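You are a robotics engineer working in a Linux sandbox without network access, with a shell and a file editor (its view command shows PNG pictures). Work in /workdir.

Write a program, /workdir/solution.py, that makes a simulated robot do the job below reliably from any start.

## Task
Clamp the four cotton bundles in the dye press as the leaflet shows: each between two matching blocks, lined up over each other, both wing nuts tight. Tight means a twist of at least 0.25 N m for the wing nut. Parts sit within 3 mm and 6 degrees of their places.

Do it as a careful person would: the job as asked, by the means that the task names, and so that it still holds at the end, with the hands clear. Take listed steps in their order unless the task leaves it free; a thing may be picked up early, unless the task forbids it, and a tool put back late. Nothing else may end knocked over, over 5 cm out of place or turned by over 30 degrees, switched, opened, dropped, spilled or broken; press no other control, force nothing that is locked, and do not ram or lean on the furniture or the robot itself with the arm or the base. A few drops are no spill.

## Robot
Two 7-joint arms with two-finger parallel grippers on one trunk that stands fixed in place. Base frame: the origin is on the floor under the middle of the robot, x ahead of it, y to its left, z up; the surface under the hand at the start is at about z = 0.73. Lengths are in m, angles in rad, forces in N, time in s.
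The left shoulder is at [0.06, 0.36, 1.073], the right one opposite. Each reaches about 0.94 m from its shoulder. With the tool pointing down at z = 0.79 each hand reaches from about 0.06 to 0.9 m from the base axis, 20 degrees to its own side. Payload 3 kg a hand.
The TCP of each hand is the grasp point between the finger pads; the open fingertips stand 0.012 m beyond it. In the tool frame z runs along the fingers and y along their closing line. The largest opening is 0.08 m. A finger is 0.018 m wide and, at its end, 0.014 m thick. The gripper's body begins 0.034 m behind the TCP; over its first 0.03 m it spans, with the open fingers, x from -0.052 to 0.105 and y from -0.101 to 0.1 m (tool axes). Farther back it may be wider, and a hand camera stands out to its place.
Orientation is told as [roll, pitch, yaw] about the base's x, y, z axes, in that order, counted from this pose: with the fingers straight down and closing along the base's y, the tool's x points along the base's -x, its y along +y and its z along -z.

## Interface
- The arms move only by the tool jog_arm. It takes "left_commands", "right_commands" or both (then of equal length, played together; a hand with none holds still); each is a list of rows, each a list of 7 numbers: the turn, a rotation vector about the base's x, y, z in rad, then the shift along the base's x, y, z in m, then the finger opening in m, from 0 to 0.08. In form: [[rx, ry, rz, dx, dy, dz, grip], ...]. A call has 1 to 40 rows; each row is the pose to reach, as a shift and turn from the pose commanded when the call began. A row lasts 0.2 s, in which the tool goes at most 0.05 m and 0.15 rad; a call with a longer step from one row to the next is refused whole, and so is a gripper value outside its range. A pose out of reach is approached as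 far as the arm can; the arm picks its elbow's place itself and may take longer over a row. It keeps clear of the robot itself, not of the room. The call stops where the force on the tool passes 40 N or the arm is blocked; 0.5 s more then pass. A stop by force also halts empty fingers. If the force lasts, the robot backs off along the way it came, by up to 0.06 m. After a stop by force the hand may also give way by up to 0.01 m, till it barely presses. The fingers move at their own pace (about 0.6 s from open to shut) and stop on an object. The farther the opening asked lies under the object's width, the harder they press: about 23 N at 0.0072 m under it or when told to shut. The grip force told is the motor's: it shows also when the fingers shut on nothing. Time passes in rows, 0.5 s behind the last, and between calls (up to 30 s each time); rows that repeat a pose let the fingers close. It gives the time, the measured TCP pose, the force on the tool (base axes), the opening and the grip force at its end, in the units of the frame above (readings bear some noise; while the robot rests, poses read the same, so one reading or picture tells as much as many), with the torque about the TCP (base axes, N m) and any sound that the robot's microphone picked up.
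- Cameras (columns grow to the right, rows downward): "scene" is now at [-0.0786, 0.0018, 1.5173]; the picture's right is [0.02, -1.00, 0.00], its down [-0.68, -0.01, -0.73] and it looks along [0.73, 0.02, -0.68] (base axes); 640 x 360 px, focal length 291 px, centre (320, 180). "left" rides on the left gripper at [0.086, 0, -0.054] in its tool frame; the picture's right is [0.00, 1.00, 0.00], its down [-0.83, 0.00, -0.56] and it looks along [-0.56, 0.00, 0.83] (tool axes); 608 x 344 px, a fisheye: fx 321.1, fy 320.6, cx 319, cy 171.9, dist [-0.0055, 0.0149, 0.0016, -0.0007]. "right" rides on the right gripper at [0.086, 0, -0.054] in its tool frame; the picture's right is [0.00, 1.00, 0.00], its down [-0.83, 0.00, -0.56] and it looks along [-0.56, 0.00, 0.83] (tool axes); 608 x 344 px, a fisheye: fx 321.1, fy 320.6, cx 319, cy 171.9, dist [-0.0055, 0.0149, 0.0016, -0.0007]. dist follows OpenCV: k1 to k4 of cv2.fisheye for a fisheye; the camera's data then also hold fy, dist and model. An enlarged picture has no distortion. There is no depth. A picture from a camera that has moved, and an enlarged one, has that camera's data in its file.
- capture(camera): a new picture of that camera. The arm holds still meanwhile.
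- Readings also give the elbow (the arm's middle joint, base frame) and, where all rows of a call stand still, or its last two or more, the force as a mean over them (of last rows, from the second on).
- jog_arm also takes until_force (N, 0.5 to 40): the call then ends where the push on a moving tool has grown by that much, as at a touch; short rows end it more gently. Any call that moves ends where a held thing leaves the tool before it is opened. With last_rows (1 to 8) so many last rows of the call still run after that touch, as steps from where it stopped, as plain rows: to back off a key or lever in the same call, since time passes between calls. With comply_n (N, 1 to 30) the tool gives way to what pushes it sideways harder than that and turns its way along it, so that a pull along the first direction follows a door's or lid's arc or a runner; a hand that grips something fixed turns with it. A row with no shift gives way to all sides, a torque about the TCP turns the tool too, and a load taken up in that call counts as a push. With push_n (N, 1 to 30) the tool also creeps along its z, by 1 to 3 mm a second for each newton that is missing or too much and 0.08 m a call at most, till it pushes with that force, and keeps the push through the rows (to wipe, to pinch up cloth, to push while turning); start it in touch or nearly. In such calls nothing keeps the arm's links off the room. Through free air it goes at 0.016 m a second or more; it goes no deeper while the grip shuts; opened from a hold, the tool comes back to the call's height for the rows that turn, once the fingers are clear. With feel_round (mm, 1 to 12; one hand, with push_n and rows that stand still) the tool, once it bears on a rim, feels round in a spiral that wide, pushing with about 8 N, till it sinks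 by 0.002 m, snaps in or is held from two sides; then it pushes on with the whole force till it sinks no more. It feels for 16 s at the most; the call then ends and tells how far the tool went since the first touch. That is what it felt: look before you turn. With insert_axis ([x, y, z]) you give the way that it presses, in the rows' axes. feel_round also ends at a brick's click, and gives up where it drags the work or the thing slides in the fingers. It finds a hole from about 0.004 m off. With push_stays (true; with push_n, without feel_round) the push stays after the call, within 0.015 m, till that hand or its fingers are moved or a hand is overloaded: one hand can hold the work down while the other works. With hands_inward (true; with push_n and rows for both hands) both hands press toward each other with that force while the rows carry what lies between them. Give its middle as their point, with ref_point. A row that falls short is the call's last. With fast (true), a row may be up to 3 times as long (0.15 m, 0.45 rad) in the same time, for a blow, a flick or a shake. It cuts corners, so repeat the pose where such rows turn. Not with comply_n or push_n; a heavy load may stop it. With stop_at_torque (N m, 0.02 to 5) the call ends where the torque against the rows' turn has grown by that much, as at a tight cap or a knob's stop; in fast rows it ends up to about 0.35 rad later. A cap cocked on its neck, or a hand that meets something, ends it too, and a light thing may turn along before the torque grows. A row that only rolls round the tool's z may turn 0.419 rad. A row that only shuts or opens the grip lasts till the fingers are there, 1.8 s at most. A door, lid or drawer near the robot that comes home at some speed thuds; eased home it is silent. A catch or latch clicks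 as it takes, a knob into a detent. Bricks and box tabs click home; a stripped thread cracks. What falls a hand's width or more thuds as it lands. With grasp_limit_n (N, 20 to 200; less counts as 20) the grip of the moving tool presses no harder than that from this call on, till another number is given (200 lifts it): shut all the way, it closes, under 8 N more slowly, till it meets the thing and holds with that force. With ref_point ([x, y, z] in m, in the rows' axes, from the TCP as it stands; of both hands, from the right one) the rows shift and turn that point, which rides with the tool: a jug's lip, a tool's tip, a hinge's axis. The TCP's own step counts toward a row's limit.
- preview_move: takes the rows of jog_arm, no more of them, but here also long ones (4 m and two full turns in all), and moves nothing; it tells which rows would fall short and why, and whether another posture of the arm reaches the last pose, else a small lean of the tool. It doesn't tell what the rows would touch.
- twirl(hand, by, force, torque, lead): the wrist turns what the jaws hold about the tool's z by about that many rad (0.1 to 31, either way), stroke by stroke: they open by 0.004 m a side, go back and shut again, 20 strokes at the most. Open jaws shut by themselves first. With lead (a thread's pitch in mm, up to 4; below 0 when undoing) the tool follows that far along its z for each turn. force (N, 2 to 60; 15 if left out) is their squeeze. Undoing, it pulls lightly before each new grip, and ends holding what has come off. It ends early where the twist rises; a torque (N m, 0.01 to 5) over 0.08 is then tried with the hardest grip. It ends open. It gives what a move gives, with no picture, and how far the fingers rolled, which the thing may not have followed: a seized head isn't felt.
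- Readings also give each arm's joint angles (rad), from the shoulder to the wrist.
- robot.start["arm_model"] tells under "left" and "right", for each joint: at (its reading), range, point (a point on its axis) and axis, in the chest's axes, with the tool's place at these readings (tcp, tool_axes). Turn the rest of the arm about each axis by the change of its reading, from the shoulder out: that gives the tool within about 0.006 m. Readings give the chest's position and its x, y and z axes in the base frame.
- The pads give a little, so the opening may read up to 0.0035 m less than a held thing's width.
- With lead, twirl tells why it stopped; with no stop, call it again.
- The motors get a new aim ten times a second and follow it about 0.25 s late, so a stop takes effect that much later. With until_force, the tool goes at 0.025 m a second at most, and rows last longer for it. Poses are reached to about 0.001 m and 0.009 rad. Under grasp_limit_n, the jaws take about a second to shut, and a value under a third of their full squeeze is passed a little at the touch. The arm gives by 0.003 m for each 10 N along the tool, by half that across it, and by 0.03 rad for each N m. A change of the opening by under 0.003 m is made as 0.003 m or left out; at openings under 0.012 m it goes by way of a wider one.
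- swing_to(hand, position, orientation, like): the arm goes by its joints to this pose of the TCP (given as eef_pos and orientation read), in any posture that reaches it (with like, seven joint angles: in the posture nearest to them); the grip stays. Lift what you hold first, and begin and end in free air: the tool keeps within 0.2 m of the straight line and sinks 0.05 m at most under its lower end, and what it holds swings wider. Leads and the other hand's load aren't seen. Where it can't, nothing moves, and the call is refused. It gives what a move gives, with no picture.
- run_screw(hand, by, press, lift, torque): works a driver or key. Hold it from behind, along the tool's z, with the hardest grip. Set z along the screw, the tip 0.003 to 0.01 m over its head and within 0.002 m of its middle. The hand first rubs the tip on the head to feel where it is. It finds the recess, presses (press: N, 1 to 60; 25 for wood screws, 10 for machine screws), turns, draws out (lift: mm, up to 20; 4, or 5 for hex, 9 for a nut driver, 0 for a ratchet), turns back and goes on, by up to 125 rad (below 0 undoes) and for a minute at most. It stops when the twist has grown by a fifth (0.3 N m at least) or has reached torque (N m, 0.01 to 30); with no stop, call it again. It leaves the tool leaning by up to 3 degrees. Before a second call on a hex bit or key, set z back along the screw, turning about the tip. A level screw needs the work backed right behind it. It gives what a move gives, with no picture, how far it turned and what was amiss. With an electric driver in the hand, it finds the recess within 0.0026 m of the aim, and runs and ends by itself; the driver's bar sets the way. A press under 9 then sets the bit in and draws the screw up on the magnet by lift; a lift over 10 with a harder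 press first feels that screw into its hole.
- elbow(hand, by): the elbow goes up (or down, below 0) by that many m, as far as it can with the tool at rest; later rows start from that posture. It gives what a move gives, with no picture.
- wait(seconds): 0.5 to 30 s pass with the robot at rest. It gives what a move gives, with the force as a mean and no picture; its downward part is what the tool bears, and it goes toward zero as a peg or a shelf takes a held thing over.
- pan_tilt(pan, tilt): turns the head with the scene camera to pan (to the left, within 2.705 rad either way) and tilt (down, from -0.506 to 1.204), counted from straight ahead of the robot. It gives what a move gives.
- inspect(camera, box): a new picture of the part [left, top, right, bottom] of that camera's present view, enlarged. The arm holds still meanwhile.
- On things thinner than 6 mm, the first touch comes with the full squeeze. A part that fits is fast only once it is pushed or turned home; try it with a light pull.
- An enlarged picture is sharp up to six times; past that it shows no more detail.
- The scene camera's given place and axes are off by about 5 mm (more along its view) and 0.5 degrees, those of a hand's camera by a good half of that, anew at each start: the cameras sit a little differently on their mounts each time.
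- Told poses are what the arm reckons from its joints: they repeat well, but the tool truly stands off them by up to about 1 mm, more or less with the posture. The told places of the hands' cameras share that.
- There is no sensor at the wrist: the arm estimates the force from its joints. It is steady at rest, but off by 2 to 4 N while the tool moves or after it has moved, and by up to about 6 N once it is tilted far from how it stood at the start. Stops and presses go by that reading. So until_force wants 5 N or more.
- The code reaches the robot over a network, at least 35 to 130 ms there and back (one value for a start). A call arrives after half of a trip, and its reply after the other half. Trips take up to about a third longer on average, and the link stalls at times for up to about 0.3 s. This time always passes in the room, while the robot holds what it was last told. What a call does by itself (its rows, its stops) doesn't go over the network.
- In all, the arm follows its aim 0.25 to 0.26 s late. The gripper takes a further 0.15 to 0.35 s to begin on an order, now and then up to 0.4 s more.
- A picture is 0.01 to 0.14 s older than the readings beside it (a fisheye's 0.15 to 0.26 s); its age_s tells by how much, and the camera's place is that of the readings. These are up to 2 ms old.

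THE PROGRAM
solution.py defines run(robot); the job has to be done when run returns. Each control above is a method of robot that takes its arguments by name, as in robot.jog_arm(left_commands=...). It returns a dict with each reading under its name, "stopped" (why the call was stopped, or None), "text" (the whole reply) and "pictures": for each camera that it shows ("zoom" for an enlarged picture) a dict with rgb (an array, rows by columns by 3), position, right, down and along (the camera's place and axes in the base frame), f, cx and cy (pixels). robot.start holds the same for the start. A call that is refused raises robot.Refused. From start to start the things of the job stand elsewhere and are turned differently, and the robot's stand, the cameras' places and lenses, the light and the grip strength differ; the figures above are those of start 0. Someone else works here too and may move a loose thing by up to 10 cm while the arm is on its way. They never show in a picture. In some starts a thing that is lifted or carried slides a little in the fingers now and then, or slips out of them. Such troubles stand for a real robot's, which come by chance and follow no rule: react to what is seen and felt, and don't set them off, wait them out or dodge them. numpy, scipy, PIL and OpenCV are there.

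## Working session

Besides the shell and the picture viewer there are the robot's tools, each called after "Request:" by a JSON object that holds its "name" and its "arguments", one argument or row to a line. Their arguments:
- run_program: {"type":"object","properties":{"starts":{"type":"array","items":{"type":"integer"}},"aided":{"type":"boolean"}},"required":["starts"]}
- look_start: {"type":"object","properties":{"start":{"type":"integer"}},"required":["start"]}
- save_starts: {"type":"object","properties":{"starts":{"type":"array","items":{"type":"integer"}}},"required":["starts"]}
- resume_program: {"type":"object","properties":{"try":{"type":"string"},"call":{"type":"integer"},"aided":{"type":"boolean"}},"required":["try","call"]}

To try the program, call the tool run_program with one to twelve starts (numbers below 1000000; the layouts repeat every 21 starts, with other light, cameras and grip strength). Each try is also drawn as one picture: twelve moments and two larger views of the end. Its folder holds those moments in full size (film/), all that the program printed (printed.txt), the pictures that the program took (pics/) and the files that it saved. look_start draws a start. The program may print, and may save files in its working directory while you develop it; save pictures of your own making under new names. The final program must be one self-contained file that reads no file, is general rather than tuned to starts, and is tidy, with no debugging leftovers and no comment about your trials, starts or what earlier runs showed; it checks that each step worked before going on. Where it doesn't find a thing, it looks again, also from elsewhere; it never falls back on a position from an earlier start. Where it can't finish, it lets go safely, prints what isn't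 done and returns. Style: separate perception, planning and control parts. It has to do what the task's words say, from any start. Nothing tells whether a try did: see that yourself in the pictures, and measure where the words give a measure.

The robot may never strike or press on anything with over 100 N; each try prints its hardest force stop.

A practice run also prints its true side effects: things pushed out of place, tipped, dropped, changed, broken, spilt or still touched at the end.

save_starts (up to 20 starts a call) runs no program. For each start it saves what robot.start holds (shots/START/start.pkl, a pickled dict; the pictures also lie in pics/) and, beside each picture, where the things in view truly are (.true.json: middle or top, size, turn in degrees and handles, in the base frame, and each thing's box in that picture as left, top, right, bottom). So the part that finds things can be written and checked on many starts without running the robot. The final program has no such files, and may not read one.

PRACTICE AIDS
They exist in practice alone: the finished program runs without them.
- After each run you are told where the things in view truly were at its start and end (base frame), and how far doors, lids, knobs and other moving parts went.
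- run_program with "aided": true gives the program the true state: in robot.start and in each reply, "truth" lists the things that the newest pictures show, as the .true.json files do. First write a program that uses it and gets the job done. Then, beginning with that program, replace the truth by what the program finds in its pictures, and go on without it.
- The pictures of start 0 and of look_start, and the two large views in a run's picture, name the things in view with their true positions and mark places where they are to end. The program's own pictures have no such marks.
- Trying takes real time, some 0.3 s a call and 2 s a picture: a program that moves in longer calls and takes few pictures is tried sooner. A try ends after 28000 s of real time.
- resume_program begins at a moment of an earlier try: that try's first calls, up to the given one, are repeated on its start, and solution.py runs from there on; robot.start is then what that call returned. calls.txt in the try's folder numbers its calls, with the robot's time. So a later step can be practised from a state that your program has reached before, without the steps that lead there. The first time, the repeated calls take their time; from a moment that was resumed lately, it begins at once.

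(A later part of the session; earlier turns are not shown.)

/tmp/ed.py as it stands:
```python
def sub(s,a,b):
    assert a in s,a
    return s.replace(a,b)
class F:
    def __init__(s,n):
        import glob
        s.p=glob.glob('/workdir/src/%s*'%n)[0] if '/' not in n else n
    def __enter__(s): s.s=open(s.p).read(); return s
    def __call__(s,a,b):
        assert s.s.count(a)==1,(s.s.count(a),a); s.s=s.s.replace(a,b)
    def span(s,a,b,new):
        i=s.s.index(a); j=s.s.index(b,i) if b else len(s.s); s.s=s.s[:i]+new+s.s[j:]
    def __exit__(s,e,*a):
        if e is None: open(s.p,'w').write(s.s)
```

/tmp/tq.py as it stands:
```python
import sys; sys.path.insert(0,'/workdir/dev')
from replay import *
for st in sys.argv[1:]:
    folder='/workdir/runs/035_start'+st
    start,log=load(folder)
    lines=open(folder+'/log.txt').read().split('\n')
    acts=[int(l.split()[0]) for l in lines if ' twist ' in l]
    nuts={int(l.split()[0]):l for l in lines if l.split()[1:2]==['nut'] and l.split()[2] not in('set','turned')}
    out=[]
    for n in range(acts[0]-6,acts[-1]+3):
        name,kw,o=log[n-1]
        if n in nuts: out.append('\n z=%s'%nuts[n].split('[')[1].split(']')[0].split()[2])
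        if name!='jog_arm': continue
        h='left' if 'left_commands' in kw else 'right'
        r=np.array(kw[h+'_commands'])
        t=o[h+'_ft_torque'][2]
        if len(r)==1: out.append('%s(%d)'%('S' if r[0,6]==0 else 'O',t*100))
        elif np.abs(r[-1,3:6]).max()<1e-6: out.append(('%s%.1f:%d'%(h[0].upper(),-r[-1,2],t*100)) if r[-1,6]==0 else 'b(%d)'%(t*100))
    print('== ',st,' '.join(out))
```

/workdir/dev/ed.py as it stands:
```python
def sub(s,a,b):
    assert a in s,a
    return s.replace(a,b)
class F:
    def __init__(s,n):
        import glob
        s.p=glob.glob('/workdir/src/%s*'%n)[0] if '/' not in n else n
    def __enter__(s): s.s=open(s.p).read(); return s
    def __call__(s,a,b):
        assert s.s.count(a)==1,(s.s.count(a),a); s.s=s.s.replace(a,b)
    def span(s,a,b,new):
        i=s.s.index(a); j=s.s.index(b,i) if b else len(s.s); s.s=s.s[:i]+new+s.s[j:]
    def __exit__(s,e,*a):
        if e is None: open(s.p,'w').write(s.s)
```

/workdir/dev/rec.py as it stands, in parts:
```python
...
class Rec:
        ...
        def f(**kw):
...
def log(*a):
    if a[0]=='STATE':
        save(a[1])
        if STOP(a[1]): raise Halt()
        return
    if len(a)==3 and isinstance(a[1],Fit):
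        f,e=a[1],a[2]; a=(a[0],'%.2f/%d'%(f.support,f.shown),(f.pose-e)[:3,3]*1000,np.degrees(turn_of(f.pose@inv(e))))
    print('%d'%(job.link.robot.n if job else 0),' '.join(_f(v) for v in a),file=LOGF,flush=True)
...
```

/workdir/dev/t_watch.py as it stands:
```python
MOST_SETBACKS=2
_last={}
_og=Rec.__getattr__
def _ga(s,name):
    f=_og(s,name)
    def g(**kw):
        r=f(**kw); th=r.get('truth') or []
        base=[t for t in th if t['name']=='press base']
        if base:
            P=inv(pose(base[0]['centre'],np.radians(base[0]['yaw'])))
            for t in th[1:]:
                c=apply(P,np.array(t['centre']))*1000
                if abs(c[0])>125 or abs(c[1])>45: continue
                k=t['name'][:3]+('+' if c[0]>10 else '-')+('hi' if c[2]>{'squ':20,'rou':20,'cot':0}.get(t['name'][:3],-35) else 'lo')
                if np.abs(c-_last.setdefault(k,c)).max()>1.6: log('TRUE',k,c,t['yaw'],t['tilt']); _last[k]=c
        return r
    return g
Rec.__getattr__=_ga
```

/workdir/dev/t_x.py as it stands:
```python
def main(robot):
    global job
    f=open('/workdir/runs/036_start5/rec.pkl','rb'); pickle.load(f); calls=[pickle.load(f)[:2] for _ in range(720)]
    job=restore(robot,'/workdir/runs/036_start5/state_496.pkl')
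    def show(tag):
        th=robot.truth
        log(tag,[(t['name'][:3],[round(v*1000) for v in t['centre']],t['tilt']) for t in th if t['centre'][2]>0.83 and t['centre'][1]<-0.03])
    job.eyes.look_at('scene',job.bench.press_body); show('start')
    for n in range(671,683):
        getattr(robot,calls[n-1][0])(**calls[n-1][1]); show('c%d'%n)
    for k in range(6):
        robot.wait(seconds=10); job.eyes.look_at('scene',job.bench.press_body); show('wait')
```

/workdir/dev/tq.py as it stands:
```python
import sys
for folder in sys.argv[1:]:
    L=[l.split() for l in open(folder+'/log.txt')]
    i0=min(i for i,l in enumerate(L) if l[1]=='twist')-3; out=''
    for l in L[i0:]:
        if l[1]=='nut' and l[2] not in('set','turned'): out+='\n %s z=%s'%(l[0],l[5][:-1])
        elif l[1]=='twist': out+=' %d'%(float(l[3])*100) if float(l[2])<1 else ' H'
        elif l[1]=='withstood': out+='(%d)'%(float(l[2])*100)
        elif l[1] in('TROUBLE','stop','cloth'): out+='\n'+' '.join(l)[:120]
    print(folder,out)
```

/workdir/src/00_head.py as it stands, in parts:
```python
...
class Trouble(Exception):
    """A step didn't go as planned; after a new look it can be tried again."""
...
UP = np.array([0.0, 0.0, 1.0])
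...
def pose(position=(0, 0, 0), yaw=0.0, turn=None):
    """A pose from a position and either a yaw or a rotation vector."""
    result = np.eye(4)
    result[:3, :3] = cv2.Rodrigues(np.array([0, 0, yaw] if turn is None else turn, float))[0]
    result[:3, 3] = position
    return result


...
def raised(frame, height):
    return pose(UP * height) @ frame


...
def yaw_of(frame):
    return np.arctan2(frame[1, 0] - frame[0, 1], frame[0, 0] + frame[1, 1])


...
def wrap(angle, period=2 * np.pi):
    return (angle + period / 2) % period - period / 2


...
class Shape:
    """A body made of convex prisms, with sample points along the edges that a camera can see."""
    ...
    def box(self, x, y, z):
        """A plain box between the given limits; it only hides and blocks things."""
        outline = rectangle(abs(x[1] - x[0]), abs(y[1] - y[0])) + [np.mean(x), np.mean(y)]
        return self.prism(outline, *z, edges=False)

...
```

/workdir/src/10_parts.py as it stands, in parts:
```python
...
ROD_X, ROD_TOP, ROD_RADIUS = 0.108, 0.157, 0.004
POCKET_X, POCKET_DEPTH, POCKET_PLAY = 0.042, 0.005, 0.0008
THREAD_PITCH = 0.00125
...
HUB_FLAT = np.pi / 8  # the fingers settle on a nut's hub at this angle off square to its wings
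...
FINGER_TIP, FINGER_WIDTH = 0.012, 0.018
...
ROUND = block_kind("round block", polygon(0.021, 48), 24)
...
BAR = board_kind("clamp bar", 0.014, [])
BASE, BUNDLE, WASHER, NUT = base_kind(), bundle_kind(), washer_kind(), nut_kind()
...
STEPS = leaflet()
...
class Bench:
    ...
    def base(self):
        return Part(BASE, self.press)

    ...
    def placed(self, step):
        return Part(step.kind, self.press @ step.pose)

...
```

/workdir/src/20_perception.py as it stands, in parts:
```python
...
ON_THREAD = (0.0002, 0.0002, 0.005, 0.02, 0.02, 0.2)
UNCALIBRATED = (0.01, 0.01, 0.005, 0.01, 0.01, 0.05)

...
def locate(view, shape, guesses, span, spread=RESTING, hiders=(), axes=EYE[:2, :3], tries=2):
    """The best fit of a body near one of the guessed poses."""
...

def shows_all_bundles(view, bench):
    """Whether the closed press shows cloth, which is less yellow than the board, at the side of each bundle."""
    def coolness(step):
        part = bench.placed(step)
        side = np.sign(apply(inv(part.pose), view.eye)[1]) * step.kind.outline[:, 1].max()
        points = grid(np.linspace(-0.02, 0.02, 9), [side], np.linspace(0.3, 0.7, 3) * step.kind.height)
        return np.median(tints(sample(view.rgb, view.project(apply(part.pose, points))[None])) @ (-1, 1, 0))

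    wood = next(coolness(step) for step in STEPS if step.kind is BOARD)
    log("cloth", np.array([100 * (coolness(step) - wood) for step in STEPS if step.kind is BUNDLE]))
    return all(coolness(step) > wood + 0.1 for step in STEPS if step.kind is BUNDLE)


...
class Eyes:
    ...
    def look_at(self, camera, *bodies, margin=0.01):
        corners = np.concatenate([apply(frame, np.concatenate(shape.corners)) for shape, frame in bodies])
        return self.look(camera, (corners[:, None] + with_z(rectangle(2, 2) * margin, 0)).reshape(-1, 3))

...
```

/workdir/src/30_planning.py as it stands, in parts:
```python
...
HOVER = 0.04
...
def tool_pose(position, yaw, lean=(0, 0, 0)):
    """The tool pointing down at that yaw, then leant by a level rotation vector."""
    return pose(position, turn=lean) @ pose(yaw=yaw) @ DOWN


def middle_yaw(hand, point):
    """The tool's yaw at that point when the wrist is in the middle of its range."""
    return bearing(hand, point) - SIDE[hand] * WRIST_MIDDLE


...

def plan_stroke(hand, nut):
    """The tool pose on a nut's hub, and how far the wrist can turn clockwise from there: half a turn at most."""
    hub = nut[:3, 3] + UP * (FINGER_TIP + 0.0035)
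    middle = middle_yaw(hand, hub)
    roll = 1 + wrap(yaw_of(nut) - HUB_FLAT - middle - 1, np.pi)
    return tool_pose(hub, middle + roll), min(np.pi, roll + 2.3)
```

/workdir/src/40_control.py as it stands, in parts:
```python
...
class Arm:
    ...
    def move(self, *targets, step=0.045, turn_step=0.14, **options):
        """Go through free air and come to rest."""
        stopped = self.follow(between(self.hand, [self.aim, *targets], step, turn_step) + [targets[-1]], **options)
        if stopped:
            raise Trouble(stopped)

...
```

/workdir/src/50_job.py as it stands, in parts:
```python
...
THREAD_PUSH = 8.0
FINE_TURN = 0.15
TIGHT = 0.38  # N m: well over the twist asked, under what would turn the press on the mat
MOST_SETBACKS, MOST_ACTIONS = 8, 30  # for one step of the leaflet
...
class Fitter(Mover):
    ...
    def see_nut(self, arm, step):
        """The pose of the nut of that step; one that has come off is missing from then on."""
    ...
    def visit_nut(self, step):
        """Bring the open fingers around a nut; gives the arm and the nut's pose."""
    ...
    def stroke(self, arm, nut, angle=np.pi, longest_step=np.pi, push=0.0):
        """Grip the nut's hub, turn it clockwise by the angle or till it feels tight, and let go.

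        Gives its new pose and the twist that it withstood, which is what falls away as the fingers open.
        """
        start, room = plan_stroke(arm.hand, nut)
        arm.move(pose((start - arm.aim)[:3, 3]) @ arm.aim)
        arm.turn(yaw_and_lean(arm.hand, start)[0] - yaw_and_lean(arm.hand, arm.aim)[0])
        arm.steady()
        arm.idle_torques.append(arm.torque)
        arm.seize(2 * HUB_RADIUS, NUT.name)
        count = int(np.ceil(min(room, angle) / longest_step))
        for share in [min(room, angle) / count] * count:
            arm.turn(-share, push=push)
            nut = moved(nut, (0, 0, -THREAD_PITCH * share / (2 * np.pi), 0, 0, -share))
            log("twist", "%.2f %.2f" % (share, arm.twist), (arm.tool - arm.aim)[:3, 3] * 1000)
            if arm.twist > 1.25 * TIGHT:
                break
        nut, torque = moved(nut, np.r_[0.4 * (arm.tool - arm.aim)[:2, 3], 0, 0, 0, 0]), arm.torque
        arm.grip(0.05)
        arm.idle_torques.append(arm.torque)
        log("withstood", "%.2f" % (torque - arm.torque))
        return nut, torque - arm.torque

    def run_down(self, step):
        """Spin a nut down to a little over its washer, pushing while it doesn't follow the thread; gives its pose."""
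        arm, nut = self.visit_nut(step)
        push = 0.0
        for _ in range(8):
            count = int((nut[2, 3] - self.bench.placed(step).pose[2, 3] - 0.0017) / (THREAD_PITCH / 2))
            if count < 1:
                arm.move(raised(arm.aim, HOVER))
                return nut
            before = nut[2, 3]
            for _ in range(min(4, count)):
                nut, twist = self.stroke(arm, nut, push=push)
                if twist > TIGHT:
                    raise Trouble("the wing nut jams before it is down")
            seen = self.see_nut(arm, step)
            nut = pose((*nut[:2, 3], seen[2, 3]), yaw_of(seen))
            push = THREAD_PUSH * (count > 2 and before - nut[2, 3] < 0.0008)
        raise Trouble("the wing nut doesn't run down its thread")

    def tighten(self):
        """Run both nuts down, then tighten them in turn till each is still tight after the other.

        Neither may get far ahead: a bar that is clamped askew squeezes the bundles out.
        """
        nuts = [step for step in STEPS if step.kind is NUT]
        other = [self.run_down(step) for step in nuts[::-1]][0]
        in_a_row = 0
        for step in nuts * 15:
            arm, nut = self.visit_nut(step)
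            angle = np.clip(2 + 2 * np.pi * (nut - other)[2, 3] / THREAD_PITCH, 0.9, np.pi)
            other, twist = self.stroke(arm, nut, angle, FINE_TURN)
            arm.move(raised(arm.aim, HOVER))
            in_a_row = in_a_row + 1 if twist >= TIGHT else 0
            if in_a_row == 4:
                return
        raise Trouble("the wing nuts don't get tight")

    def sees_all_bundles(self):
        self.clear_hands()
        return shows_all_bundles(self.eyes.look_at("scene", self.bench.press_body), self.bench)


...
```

```bash
cd /workdir
PYTHONPATH=dev python3 - <<'E'
from ed import F
with F('20') as f:
    f('''def shows_all_bundles(view, bench):''','''def bar_lift(view, bench, nut_step):
    """How high the clamp bar's end away from that nut seems over its place on the base."""
    toward_nut = bench.press @ pose(yaw=np.pi * (nut_step.pose[0, 3] < 0))
    rest = Shape(0).box((-0.06, 0.2), (-0.06, 0.06), (-0.01, 0.2)), toward_nut
    parts = [bench.base, *map(bench.placed, bench.stack)]

    def rise(part):
        hiders = [rest, *(other.body for other in parts if other is not part)]
        fit = locate(view, part.kind.shape, [part.pose], 0.005, UPRIGHT, hiders, np.array([UP, 0 * UP]))
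        if fit.support < 0.4:
            raise Trouble(f"the end of the {part.kind.name} can't be made out")
        log("rise", fit, part.pose)
        return (fit.pose - part.pose)[2, 3]

    return rise(next(part for part in parts if part.kind is BAR)) - rise(parts[0])


def shows_all_bundles(view, bench):''')
    f('''UNCALIBRATED = (''','''UPRIGHT = (0, 0, 0.005, 0, 0, 0)
UNCALIBRATED = (''')
with F('30') as f:
    f.span('def plan_stroke(hand, nut):',None,'''def plan_stroke(hand, nut, angle=np.pi):
    """The tool pose on a nut's hub, and how much of the clockwise angle the wrist can turn from there."""
    hub = nut[:3, 3] + UP * (FINGER_TIP + 0.0035)
    middle, wanted = middle_yaw(hand, hub), np.clip(angle / 2, -1, 1)
    roll = wanted + wrap(yaw_of(nut) - HUB_FLAT - middle - wanted, np.pi)
    return tool_pose(hub, middle + roll), np.clip(angle, roll - 2.6, roll + 2.3)


def overturn(lift):
    """How far a nut has been turned past its seat if it tips the bar's far end up that much."""
    leverage = (ROD_X + POCKET_X + ROUND.radius) / (ROD_X - POCKET_X - ROUND.radius)
    return 2 * np.pi * lift / leverage / THREAD_PITCH


''')
with F('50') as f:
    f("start, room = plan_stroke(arm.hand, nut)","start, angle = plan_stroke(arm.hand, nut, angle)")
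    f('''        count = int(np.ceil(min(room, angle) / longest_step))
        for share in [min(room, angle) / count] * count:
''','''        count = int(np.ceil(abs(angle) / longest_step))
        for share in [angle / count] * count:
''')
    f.span('    def run_down(self, step):','    def sees_all_bundles','''    def run_down(self, step):
        """Spin a nut down to a little over its washer, pushing it on while it doesn't follow the thread."""
        arm, nut = self.visit_nut(step)
        push = 0.0
        for _ in range(8):
            count = int((nut[2, 3] - self.bench.placed(step).pose[2, 3] - 0.0015) / (THREAD_PITCH / 2))
            if count < 1:
                return arm, nut
            before = nut[2, 3]
            for _ in range(min(4, count)):
                nut, twist = self.stroke(arm, nut, push=push)
                if twist > TIGHT:
                    raise Trouble("the wing nut jams before it is down")
            seen = self.see_nut(arm, step)
            nut = pose((*nut[:2, 3], seen[2, 3]), yaw_of(seen))
            push = THREAD_PUSH * (count > 2 and before - nut[2, 3] < 0.0008)
        raise Trouble("the wing nut doesn't run down its thread")

    def seat_first_nut(self, step):
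        """Turn it down till it just touches. That can't be felt, but the bar's far end then tips up."""
        def lift():
            return bar_lift(self.eyes.look_at("scene", self.bench.press_body), self.bench, step)

        arm, nut = self.run_down(step)
        level, past = lift(), 0.0
        for _ in range(14):
            is_past = past > 2 * SEATED
            nut, twist = self.stroke(arm, nut, SEATED - past if is_past else np.pi / 2, 2 * FINE_TURN)
            past = overturn(lift() - level)
            log("past", "%.2f" % past)
            if twist > TIGHT or (is_past and past < 2 * SEATED):
                return arm.move(raised(arm.aim, HOVER))
        raise Trouble("the first wing nut doesn't come down on its washer")

    def seat_second_nut(self, step):
        """Turn it down till it clamps the bar against the first one."""
        arm, nut = self.run_down(step)
        for _ in range(12):
            nut, twist = self.stroke(arm, nut, np.pi / 2, FINE_TURN)
            if twist > 0.75 * TIGHT:
                return arm.move(raised(arm.aim, HOVER))
        raise Trouble("the second wing nut doesn't come down on its washer")

    def tighten(self):
        """Seat both nuts, then tighten them in turn till each is still tight after the other.

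        The bar has to stay level meanwhile: clamped askew, it leaves one pile loose, which then creeps away.
        """
        nuts = [step for step in STEPS if step.kind is NUT][::-1]
        self.seat_first_nut(nuts[0])
        self.seat_second_nut(nuts[1])
        in_a_row = 0
        for step in nuts * 10:
            arm, nut = self.visit_nut(step)
            in_a_row = in_a_row + 1 if self.stroke(arm, nut, 4 * FINE_TURN, FINE_TURN)[1] > TIGHT else 0
            arm.move(raised(arm.aim, HOVER))
            if in_a_row == 3:
                return
        raise Trouble("the wing nuts don't get tight")

''')
    f('''FINE_TURN = 0.15
''','''FINE_TURN = 0.12
SEATED = 0.3  # how far the first nut is turned past its first touch, rad
''')
with F('/workdir/dev/tq.py') as f:
    f("        elif l[1]=='withstood'","        elif l[1]=='past': out+=' PAST%s'%l[2]\n        elif l[1]=='rise': out+=' r%s:%s'%(l[2],l[5][:-1])\n        elif l[1]=='withstood'")
    f("'cloth')","'cloth','TRUE')")
E
echo "FROM='/workdir/runs/036_start5/state_496.pkl'" > dev/t_x.py; ./build.sh dev/t_watch.py dev/t_x.py
```

```text
(no output)
```

Request:
{"name": "resume_program", "arguments": {
  "try": "036_start5",
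  "call": 496,
  "aided": true
}}

```text
start 5: the program ran to its end; ended at 1392 s after 485 calls; force stops 0; side effects: none; picture: runs/039_start5/film.png
truly, at the start (base frame, m): press base middle [0.673, -0.042, 0.817], turned -90.0 degrees; middle board middle [0.732, 0.258, 0.745], turned -90.0 degrees; clamp bar middle [0.734, -0.342, 0.746], turned -90.0 degrees; triangle block middle [0.546, 0.207, 0.746], turned -90.0 degrees; triangle block middle [0.636, 0.127, 0.746], turned -120.0 degrees; cotton bundle middle [0.539, -0.282, 0.748], turned -96.0 degrees; hexagon block middle [0.632, 0.363, 0.746], turned -65.0 degrees; hexagon block middle [0.542, 0.285, 0.746], turned -95.0 degrees; cotton bundle middle [0.539, -0.382, 0.748], turned -92.0 degrees; round block middle [0.632, 0.207, 0.746], turned -40.0 degrees; round block middle [0.542, 0.129, 0.746], turned -70.0 degrees; cotton bundle middle [0.634, -0.282, 0.748], turned -88.0 degrees; square block middle [0.542, 0.363, 0.746], turned -15.0 degrees; square block middle [0.632, 0.285, 0.746], turned -45.0 degrees; cotton bundle middle [0.634, -0.382, 0.748], turned -84.0 degrees; thick washer middle [0.534, -0.031, 0.743], turned 19.0 degrees
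truly, at the end (base frame, m): press base middle [0.672, -0.042, 0.817], turned -90.0 degrees; middle board middle [0.672, -0.042, 0.813], turned -90.0 degrees; clamp bar middle [0.672, -0.043, 0.868], turned -90.0 degrees; triangle block middle [0.677, -0.001, 0.767], turned -90.0 degrees; triangle block middle [0.671, 0.004, 0.8], turned 30.0 degrees; cotton bundle middle [0.672, -0.083, 0.784], turned -90.0 degrees; hexagon block middle [0.672, -0.083, 0.8], turned -90.0 degrees; hexagon block middle [0.672, -0.084, 0.767], turned -90.0 degrees; cotton bundle middle [0.672, -0.083, 0.838], turned -90.0 degrees; round block middle [0.673, -0.001, 0.855], turned -41.0 degrees; round block middle [0.672, 0.0, 0.822], turned -70.0 degrees; cotton bundle middle [0.673, -0.001, 0.784], turned -90.0 degrees; square block middle [0.673, -0.083, 0.821], turned 0.0 degrees; square block middle [0.671, -0.083, 0.854], turned -90.0 degrees; cotton bundle middle [0.673, -0.001, 0.838], turned -90.0 degrees; thick washer middle [0.672, 0.065, 0.88], turned 27.0 degrees
Looking again: the first wing nut doesn't come down on its washer
Looking again: the wing nut jams before it is down
UNDONE [] 18
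cpu 19
```

```bash
cd /workdir && python3 dev/tq.py runs/039_start5 | cut -c1-900; grep " twist" runs/039_start5/log.txt | awk '$3>1 {printf "%s %s %s ", $5,$6,$7}'
```

```text
runs/039_start5 
 13 z=6.2 H(-5) H(-12) H(10) H(7)
 36 z=3.5 H(-8) H(2) H(-5)
 53 z=1.7 r0.62/76:1.4 r0.85/93:0.5 -3 -2 -9 10 -4 -8 8(-1) r0.62/76:1.4 r0.85/93:0.5 PAST0.08 -3 -6 4 -4 7 -5 7(-4) r0.67/76:1.6 r0.86/93:0.5 PAST0.29 5 -5 -21 -9 3 -8 -4(-4) r0.75/76:1.9 r0.86/93:0.5 PAST0.76 -2 10(3) r0.74/76:1.9 r0.86/93:0.5 PAST0.75 -10 -7(5) r0.74/76:1.9 r0.86/93:0.5 PAST0.75 -10 3(6) r0.72/76:1.9 r0.86/93:0.5 PAST0.75 3 -16(-4) r0.72/76:1.9 r0.86/93:0.5 PAST0.76 15 -8(4) r0.75/76:1.9 r0.86/93:0.5 PAST0.77 -5 4(3) r0.75/76:1.9 r0.86/93:0.5 PAST0.75 10 0(4) r0.75/76:1.9 r0.86/93:0.5 PAST0.75 19 9(5) r0.75/76:1.9 r0.86/93:0.5 PAST0.75 3 3(3) r0.76/76:1.9 r0.86/93:0.5 PAST0.76 1 2(1) r0.72/76:1.9 r0.86/93:0.5 PAST0.76 11 8(4) r0.78/76:2.0 r0.86/93:0.5 PAST0.77
181 TROUBLE the first wing nut doesn't come down on its washer
 194 z=1.9 r0.89/76:1.6 r0.85/93:0.2
200 TRUE thi-hi [-107.0 1.0 63.0] 27.00 0 -14 -1 -6 -2 3 -5 -2(-2) r0.76/76:1.7 r0.85/93:0.4 PAST-0.22 0 5 0 2 2 -12 1(-4) r0.74/76:1.7 r0.88/93:0.4 PAST-0.23 -3 -5 -1 0 0 -2 2(-8) r0.66/76:1.7 r0.88/93:0.4 PAST-0.22 -3 1 -1 -8 6 -10 -8(1) r0.64/76:1.6 r0.86/93:0.4 PAST-0.21 -9 -1 -7 -9 -1 4 -4(3) r0.50/76:1.7 r0.88/93:0.4 PAST-0.14 -2 -4 -4 -3 -15 -7 3(0) r0.76/76:2.1 r0.88/93:0.4 PAST0.40 -4 -2
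281 TRUE thi-hi [-108.0 1.0 66.0] 27.00 1 5
282 TRUE cla-hi [0.0 1.0 53.0] -90.00 1 -6 1 -3 7(-3) r0.70/79:4.6 r0.86/93:0.4 PAST3.71 -6 0 5 6 -7 0 2 -6
300 TRUE thi-hi [-108.0 1.0 63.0] 26.00 0 -4 -5 -11 0 -2(-1) r0.84/76:1.7 r0.88/93:0.4 PAST-0.17
 315 z=8.3
320 TRUE cla-hi [1.0 0.0 51.0] -91.00 0 H(0) H(-4) H(-3) H(-3)
 338 z=6.2 H(-2) H(-4) H(0) H(11)
 360 z=4.0 H(1) H(-4) H(-4) H(56)
380 TROUBLE the wing nut jams before it is down
 395 z=0.4 r0.76/75:1.2 r0.88/93:0.2 11 30 32 27 31 30 44(36) r0.73/75:0.9 r0.87/93:0.2 PAST-0.38 21 38 37 60(56) r0.71/75:0.7 r0.85/93:0.4 PAST-0.94
 428 z=1.1 23 57(67)
 442 z=-0.1 7 34 41 54(55)
 458 z=1.0 22 63(57)
 472 z=-0.3 31 41 56(64)
485 cloth [51.9 51.1 51.8 54.3]
[-0.1 0.6 -0.7] [-0.3 0.5 -0.6] [0.2 -0.6 -0.9] [0.0 -0.7 -0.6] [-0.4 0.9 -0.6] [-0.0 -0.3 -0.4] [-0.4 0.4 -0.4] [0.4 -0.3 -0.2] [0.1 -0.3 -0.3] [-0.1 0.1 -0.7] [-0.1 0.0 -0.4] [0.2 -0.2 -0.2] [-0.5 0.4 -0.2] [0.3 -0.2 -0.5] [0.0 -0.0 -0.7] [0.0 -0.1 -0.4] [0.1 -0.1 -0.2] [-0.5 0.3 -0.6] [0.1 -0.0 -0.1] 
```

```bash
cd /workdir && wc -l src/*.py && grep -n "def \|^class " src/50_job.py
```

```text
   235 src/00_head.py
   336 src/10_parts.py
   618 src/20_perception.py
   576 src/30_planning.py
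   176 src/40_control.py
   412 src/50_job.py
  2353 total
13:class Worker:
16:    def __init__(self, robot):
22:    def travel(self, hand, tool, opening=None):
39:    def clear_hands(self):
53:    def take_stock(self):
61:    def get_bearings(self):
77:    def review_press(self):
87:    def seek_missing(self):
105:class Mover(Worker):
108:    def take(self, transfer):
128:    def relocate(self, transfer):
142:    def drag(self, drag):
156:    def walk(self, walk):
176:class Fitter(Mover):
179:    def mount(self, transfer, slack):
200:    def line_up(self, arm, step, place, slack):
225:    def height_over(self, arm, goal):
228:    def lower(self, arm, step, goal):
242:    def start_nut(self, arm, step, seat):
259:    def see_nut(self, arm, step):
268:    def visit_nut(self, step):
279:    def stroke(self, arm, nut, angle=np.pi, longest_step=np.pi, push=0.0):
303:    def run_down(self, step):
321:    def seat_first_nut(self, step):
323:        def lift():
337:    def seat_second_nut(self, step):
346:    def tighten(self):
363:    def sees_all_bundles(self):
368:def work(fitter):
405:def run(robot):
```

```bash
cd /workdir && sed -n 1,60p src/50_job.py && echo ...... && sed -n 176,412p src/50_job.py
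```

```text
# ======================================================================================
# The job
# ======================================================================================

NUDGES = [(0, 0, 0), (0, 0, 0), (0.0012, 0, 0), (-0.0012, 0, 0), (0, 0.0012, 0), (0, -0.0012, 0)]
THREAD_PUSH = 8.0
FINE_TURN = 0.12
SEATED = 0.3  # how far the first nut is turned past its first touch, rad
TIGHT = 0.38  # N m: well over the twist asked, under what would turn the press on the mat
MOST_SETBACKS, MOST_ACTIONS = 8, 30  # for one step of the leaflet


class Worker:
    """The robot at the bench: it moves its hands about and keeps track of where things are."""

    def __init__(self, robot):
        self.link = Link(robot)
        self.eyes = Eyes(self.link)
        self.arms = {hand: Arm(self.link, hand) for hand in HANDS}
        self.bench = Bench()

    def travel(self, hand, tool, opening=None):
        """Bring a hand to the pose over whatever is in the way, with the other one parked."""
        arm = self.arms[hand]
        for other in self.arms.values():
            if other is not arm or (arm.elbow_is_aside and not arm.load):
                other.park()
        arm.opening = arm.opening if opening is None else opening
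        waypoints = route(hand, arm.aim, tool, max(arm.width, arm.opening), arm.load, self.bench.surroundings())
        try:
            arm.move(*waypoints, step=0.045 if tilt_of(tool @ DOWN) < 0.3 else 0.02)
        except Trouble:
            if arm.load is None or arm.is_holding:
                self.bench.snags.append(tool)
            raise
        arm.steady()
        return arm

    def clear_hands(self):
        """Put back what is held, let go and park both arms."""
        self.link.come_to_rest()
        for arm in self.arms.values():
            if arm.load and arm.is_holding:
                with suppress(Trouble):
                    self.travel(arm.hand, raised(arm.load.taken_at, HOVER))
                    arm.feel(raised(arm.load.taken_at, 0.001))
            arm.load = None
            if arm.is_holding:
                arm.grip(arm.width + SPARE_OPENING + 0.003)
        for arm in self.arms.values():
            arm.park()

    def take_stock(self):
        self.clear_hands()
        if self.eyes.are_calibrated:
            self.review_press()
        else:
            self.get_bearings()
        self.seek_missing()

......
class Fitter(Mover):
    """Fits the parts into the press."""

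    def mount(self, transfer, slack):
        """Fit a part; with more slack, the parts count as in place a little farther off."""
        step, bench, hand = transfer.step, self.bench, transfer.take.hand
        place = inv(bench.press) @ transfer.put.pose
        if step.kind in PLANKS:  # once it is held, it hides the press from the hand's camera
            self.travel(hand, raised(transfer.put.tool, entry_height(step) + 0.06), MAX_OPENING)
            bench.press = follow_press(self.eyes.look_at(hand, bench.press_body), bench)
        arm = self.take(transfer)
        insert = self.start_nut if step.kind is NUT else self.lower
        if not any(insert(arm, step, self.line_up(arm, step, place, slack) @ pose(nudge) @ place) for nudge in NUDGES):
            raise Trouble(f"the {step.kind.name} doesn't go into its place")
        arm.release(transfer.put.opening, viewing_height(step.kind))
        bench.stack.append(step)
        if step.kind is NUT:
            self.see_nut(arm, step)
            return
        view = self.eyes.look_at(hand, *(bench.placed(top).body for top in bench.tops), margin=0.02)
        check_tops(view, bench, slack)
        if step not in bench.stack and step.kind in bench.missing:
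            raise Trouble(f"the {step.kind.name} didn't stay in its place")

    def line_up(self, arm, step, place, slack):
        """Bring the load over its place and check what it will cover; gives the pose of the press to aim by."""
        bench, load, count = self.bench, arm.load, len(self.bench.stack)
        lift = clearing_height(bench.placed(step), bench.press)
        self.travel(arm.hand, load.tool_for(bench.press @ place, lift))
        view = self.eyes.look_at_load(arm, bench.press_body)
        follow_load(view, load)
        held, hand = Part(load.kind, view.tool @ load.pose), (hand_shape(arm.width), view.tool)
        if step.kind in PLANKS:  # only the scene camera shows well where its holes are along the press
            view = self.eyes.look_at("scene", bench.press_body, held.body)
            view.shift(bench.press @ inv(follow_press(view, bench, hiders=[held.body, hand])))
            miss = inv(bench.press) @ (held.pose - find_again(view, held, [hand], 0.005))
            press, slack = bench.press @ pose((miss[0, 3], 0, 0)), slack + 0.001
        else:
            press = bench.press = follow_press(view, bench, hiders=[held.body])
        check_tops(view, bench, slack + 0.0005, [held.body, hand])
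        if len(bench.stack) < count:
            raise Trouble(f"what the {step.kind.name} is to lie on has been moved")
        if landmark_of(step) is None:
            return press
        arm.move(load.tool_for(press @ place, min(lift, entry_height(step) + 0.012)))
        view = self.eyes.look_at_load(arm, (load.kind.shape, raised(press @ place, entry_height(step) - 0.01)))
        follow_load(view, load)
        return follow_press(view, bench, landmark_of(step), [(load.kind.shape, view.tool @ load.pose)])

    def height_over(self, arm, goal):
        return (arm.tool @ arm.load.pose - goal)[2, 3]

    def lower(self, arm, step, goal):
        """Lower the load to the goal; gives whether it got there."""
        load = arm.load
        arm.move(load.tool_for(goal, entry_height(step) + 0.003))
        if step.kind in PLANKS:  # a rod's tip would tilt it in the fingers before any force is felt
            touched = arm.feel(load.tool_for(goal, entry_height(step) - 0.008), creep=0.011)
            if follow_load(self.eyes.look_at_load(arm), load) or touched:
                return False
        arm.feel(load.tool_for(goal, -0.0008), creep=0.009)
        log("lowered", self.height_over(arm, goal), arm.force)
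        if self.height_over(arm, goal) > 0.002:
            follow_load(self.eyes.look_at_load(arm), load)
        return self.height_over(arm, goal) < 0.0025

    def start_nut(self, arm, step, seat):
        """Set the held nut on its rod and turn it under a push; gives whether it went on."""
        tip = raised(seat, entry_height(step))
        axis = tip[:3, 3]
        arm.move(arm.load.tool_for(tip, 0.004))
        arm.move(swung(arm.aim, axis, middle_yaw(arm.hand, axis) + 2.6 - yaw_and_lean(arm.hand, arm.aim)[0]))
        arm.feel(raised(arm.aim, -0.012), force=5, creep=0.012)
        log("nut set", self.height_over(arm, tip), arm.force)
        arm.turn(-5.2, axis, THREAD_PUSH)
        log("nut turned", self.height_over(arm, tip), arm.force, arm.torque)
        if self.height_over(arm, tip) > -0.0035:
            follow_load(self.eyes.look_at_load(arm), arm.load)
        if self.height_over(arm, tip) < -0.0035:
            return True
        arm.turn(5.2, axis)
        return False

    def see_nut(self, arm, step):
        """The pose of the nut of that step; one that has come off is missing from then on."""
        seat = self.bench.placed(step)
        nut = find_nut(self.eyes.look_at(arm.hand, seat.body, margin=0.015), seat.pose)
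        if nut is None:
            self.bench.stack.remove(step)
            raise Trouble("the wing nut isn't on its rod")
        return levelled(nut)

    def visit_nut(self, step):
        """Bring the open fingers around a nut; gives the arm and the nut's pose."""
        bench = self.bench
        axis = bench.placed(step).pose[:3, 3]
        hand = nearer_hand(axis)
        arm = self.travel(hand, tool_pose(axis + UP * 0.06, bearing(hand, axis)), 0.05)
        bench.press = follow_press(self.eyes.look_at(hand, bench.press_body), bench)
        nut = self.see_nut(arm, step)
        arm.move(raised(plan_stroke(hand, nut)[0], 0.03))
        return arm, nut

    def stroke(self, arm, nut, angle=np.pi, longest_step=np.pi, push=0.0):
        """Grip the nut's hub, turn it clockwise by the angle or till it feels tight, and let go.

        Gives its new pose and the twist that it withstood, which is what falls away as the fingers open.
        """
        start, angle = plan_stroke(arm.hand, nut, angle)
        arm.move(pose((start - arm.aim)[:3, 3]) @ arm.aim)
        arm.turn(yaw_and_lean(arm.hand, start)[0] - yaw_and_lean(arm.hand, arm.aim)[0])
        arm.steady()
        arm.idle_torques.append(arm.torque)
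        arm.seize(2 * HUB_RADIUS, NUT.name)
        count = int(np.ceil(abs(angle) / longest_step))
        for share in [angle / count] * count:
            arm.turn(-share, push=push)
            nut = moved(nut, (0, 0, -THREAD_PITCH * share / (2 * np.pi), 0, 0, -share))
            log("twist", "%.2f %.2f" % (share, arm.twist), (arm.tool - arm.aim)[:3, 3] * 1000)
            if arm.twist > 1.25 * TIGHT:
                break
        nut, torque = moved(nut, np.r_[0.4 * (arm.tool - arm.aim)[:2, 3], 0, 0, 0, 0]), arm.torque
        arm.grip(0.05)
        arm.idle_torques.append(arm.torque)
        log("withstood", "%.2f" % (torque - arm.torque))
        return nut, torque - arm.torque

    def run_down(self, step):
        """Spin a nut down to a little over its washer, pushing it on while it doesn't follow the thread."""
        arm, nut = self.visit_nut(step)
        push = 0.0
        for _ in range(8):
            count = int((nut[2, 3] - self.bench.placed(step).pose[2, 3] - 0.0015) / (THREAD_PITCH / 2))
            if count < 1:
                return arm, nut
            before = nut[2, 3]
            for _ in range(min(4, count)):
                nut, twist = self.stroke(arm, nut, push=push)
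                if twist > TIGHT:
                    raise Trouble("the wing nut jams before it is down")
            seen = self.see_nut(arm, step)
            nut = pose((*nut[:2, 3], seen[2, 3]), yaw_of(seen))
            push = THREAD_PUSH * (count > 2 and before - nut[2, 3] < 0.0008)
        raise Trouble("the wing nut doesn't run down its thread")

    def seat_first_nut(self, step):
        """Turn it down till it just touches. That can't be felt, but the bar's far end then tips up."""
        def lift():
            return bar_lift(self.eyes.look_at("scene", self.bench.press_body), self.bench, step)

        arm, nut = self.run_down(step)
        level, past = lift(), 0.0
        for _ in range(14):
            is_past = past > 2 * SEATED
            nut, twist = self.stroke(arm, nut, SEATED - past if is_past else np.pi / 2, 2 * FINE_TURN)
            past = overturn(lift() - level)
            log("past", "%.2f" % past)
            if twist > TIGHT or (is_past and past < 2 * SEATED):
                return arm.move(raised(arm.aim, HOVER))
        raise Trouble("the first wing nut doesn't come down on its washer")

    def seat_second_nut(self, step):
        """Turn it down till it clamps the bar against the first one."""
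        arm, nut = self.run_down(step)
        for _ in range(12):
            nut, twist = self.stroke(arm, nut, np.pi / 2, FINE_TURN)
            if twist > 0.75 * TIGHT:
                return arm.move(raised(arm.aim, HOVER))
        raise Trouble("the second wing nut doesn't come down on its washer")

    def tighten(self):
        """Seat both nuts, then tighten them in turn till each is still tight after the other.

        The bar has to stay level meanwhile: clamped askew, it leaves one pile loose, which then creeps away.
        """
        nuts = [step for step in STEPS if step.kind is NUT][::-1]
        self.seat_first_nut(nuts[0])
        self.seat_second_nut(nuts[1])
        in_a_row = 0
        for step in nuts * 10:
            arm, nut = self.visit_nut(step)
            in_a_row = in_a_row + 1 if self.stroke(arm, nut, 4 * FINE_TURN, FINE_TURN)[1] > TIGHT else 0
            arm.move(raised(arm.aim, HOVER))
            if in_a_row == 3:
                return
        raise Trouble("the wing nuts don't get tight")

    def sees_all_bundles(self):
        self.clear_hands()
        return shows_all_bundles(self.eyes.look_at("scene", self.bench.press_body), self.bench)


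def work(fitter):
    """Work through the leaflet; after a trouble, look again and go on. Gives what isn't done."""
    setbacks, actions, mounts = Counter(), Counter(), Counter()
    is_sure = False
    while True:
        stage = len(fitter.bench.stack)
        actions[stage] += 1
        if setbacks[stage] > MOST_SETBACKS or actions[stage] > MOST_ACTIONS:
            return [f"fitting a {step.kind.name}" for step in fitter.bench.to_do] + ["tightening the wing nuts"]
        try:
            if not is_sure:
                fitter.take_stock()
                is_sure = True
            log("STATE", fitter)
            if not fitter.bench.to_do:
                fitter.tighten()
                return [] if fitter.sees_all_bundles() else ["clamping a bundle that has left the press"]
            action = next_action(fitter.bench)
            log("ACTION", action)
            if action is None:
                raise Trouble(f"no way to get the {fitter.bench.to_do[0].kind.name} to its place")
            if isinstance(action, Walk):
                fitter.walk(action)
            elif isinstance(action, Drag):
                fitter.drag(action)
            elif action.step is None:
                fitter.relocate(action)
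            else:
                fitter.mount(action, slack=0.0004 * mounts[action.step])
                mounts[action.step] += 1
        except (Trouble, ValueError, cv2.error) as trouble:  # the last two from a view with nothing to measure
            print(f"Looking again: {trouble}")
            log("TROUBLE", trouble, "" if isinstance(trouble, Trouble) else traceback.format_exc()[-200:])
            setbacks[stage] += 1
            is_sure = False


def run(robot):
    fitter = Fitter(robot)
    try:
        undone = work(fitter)
    finally:
        with suppress(Trouble):
            fitter.clear_hands()
    print(f"Not done: {', '.join(undone)}." if undone else "Done: the bundles are clamped and both wing nuts are tight.")
```

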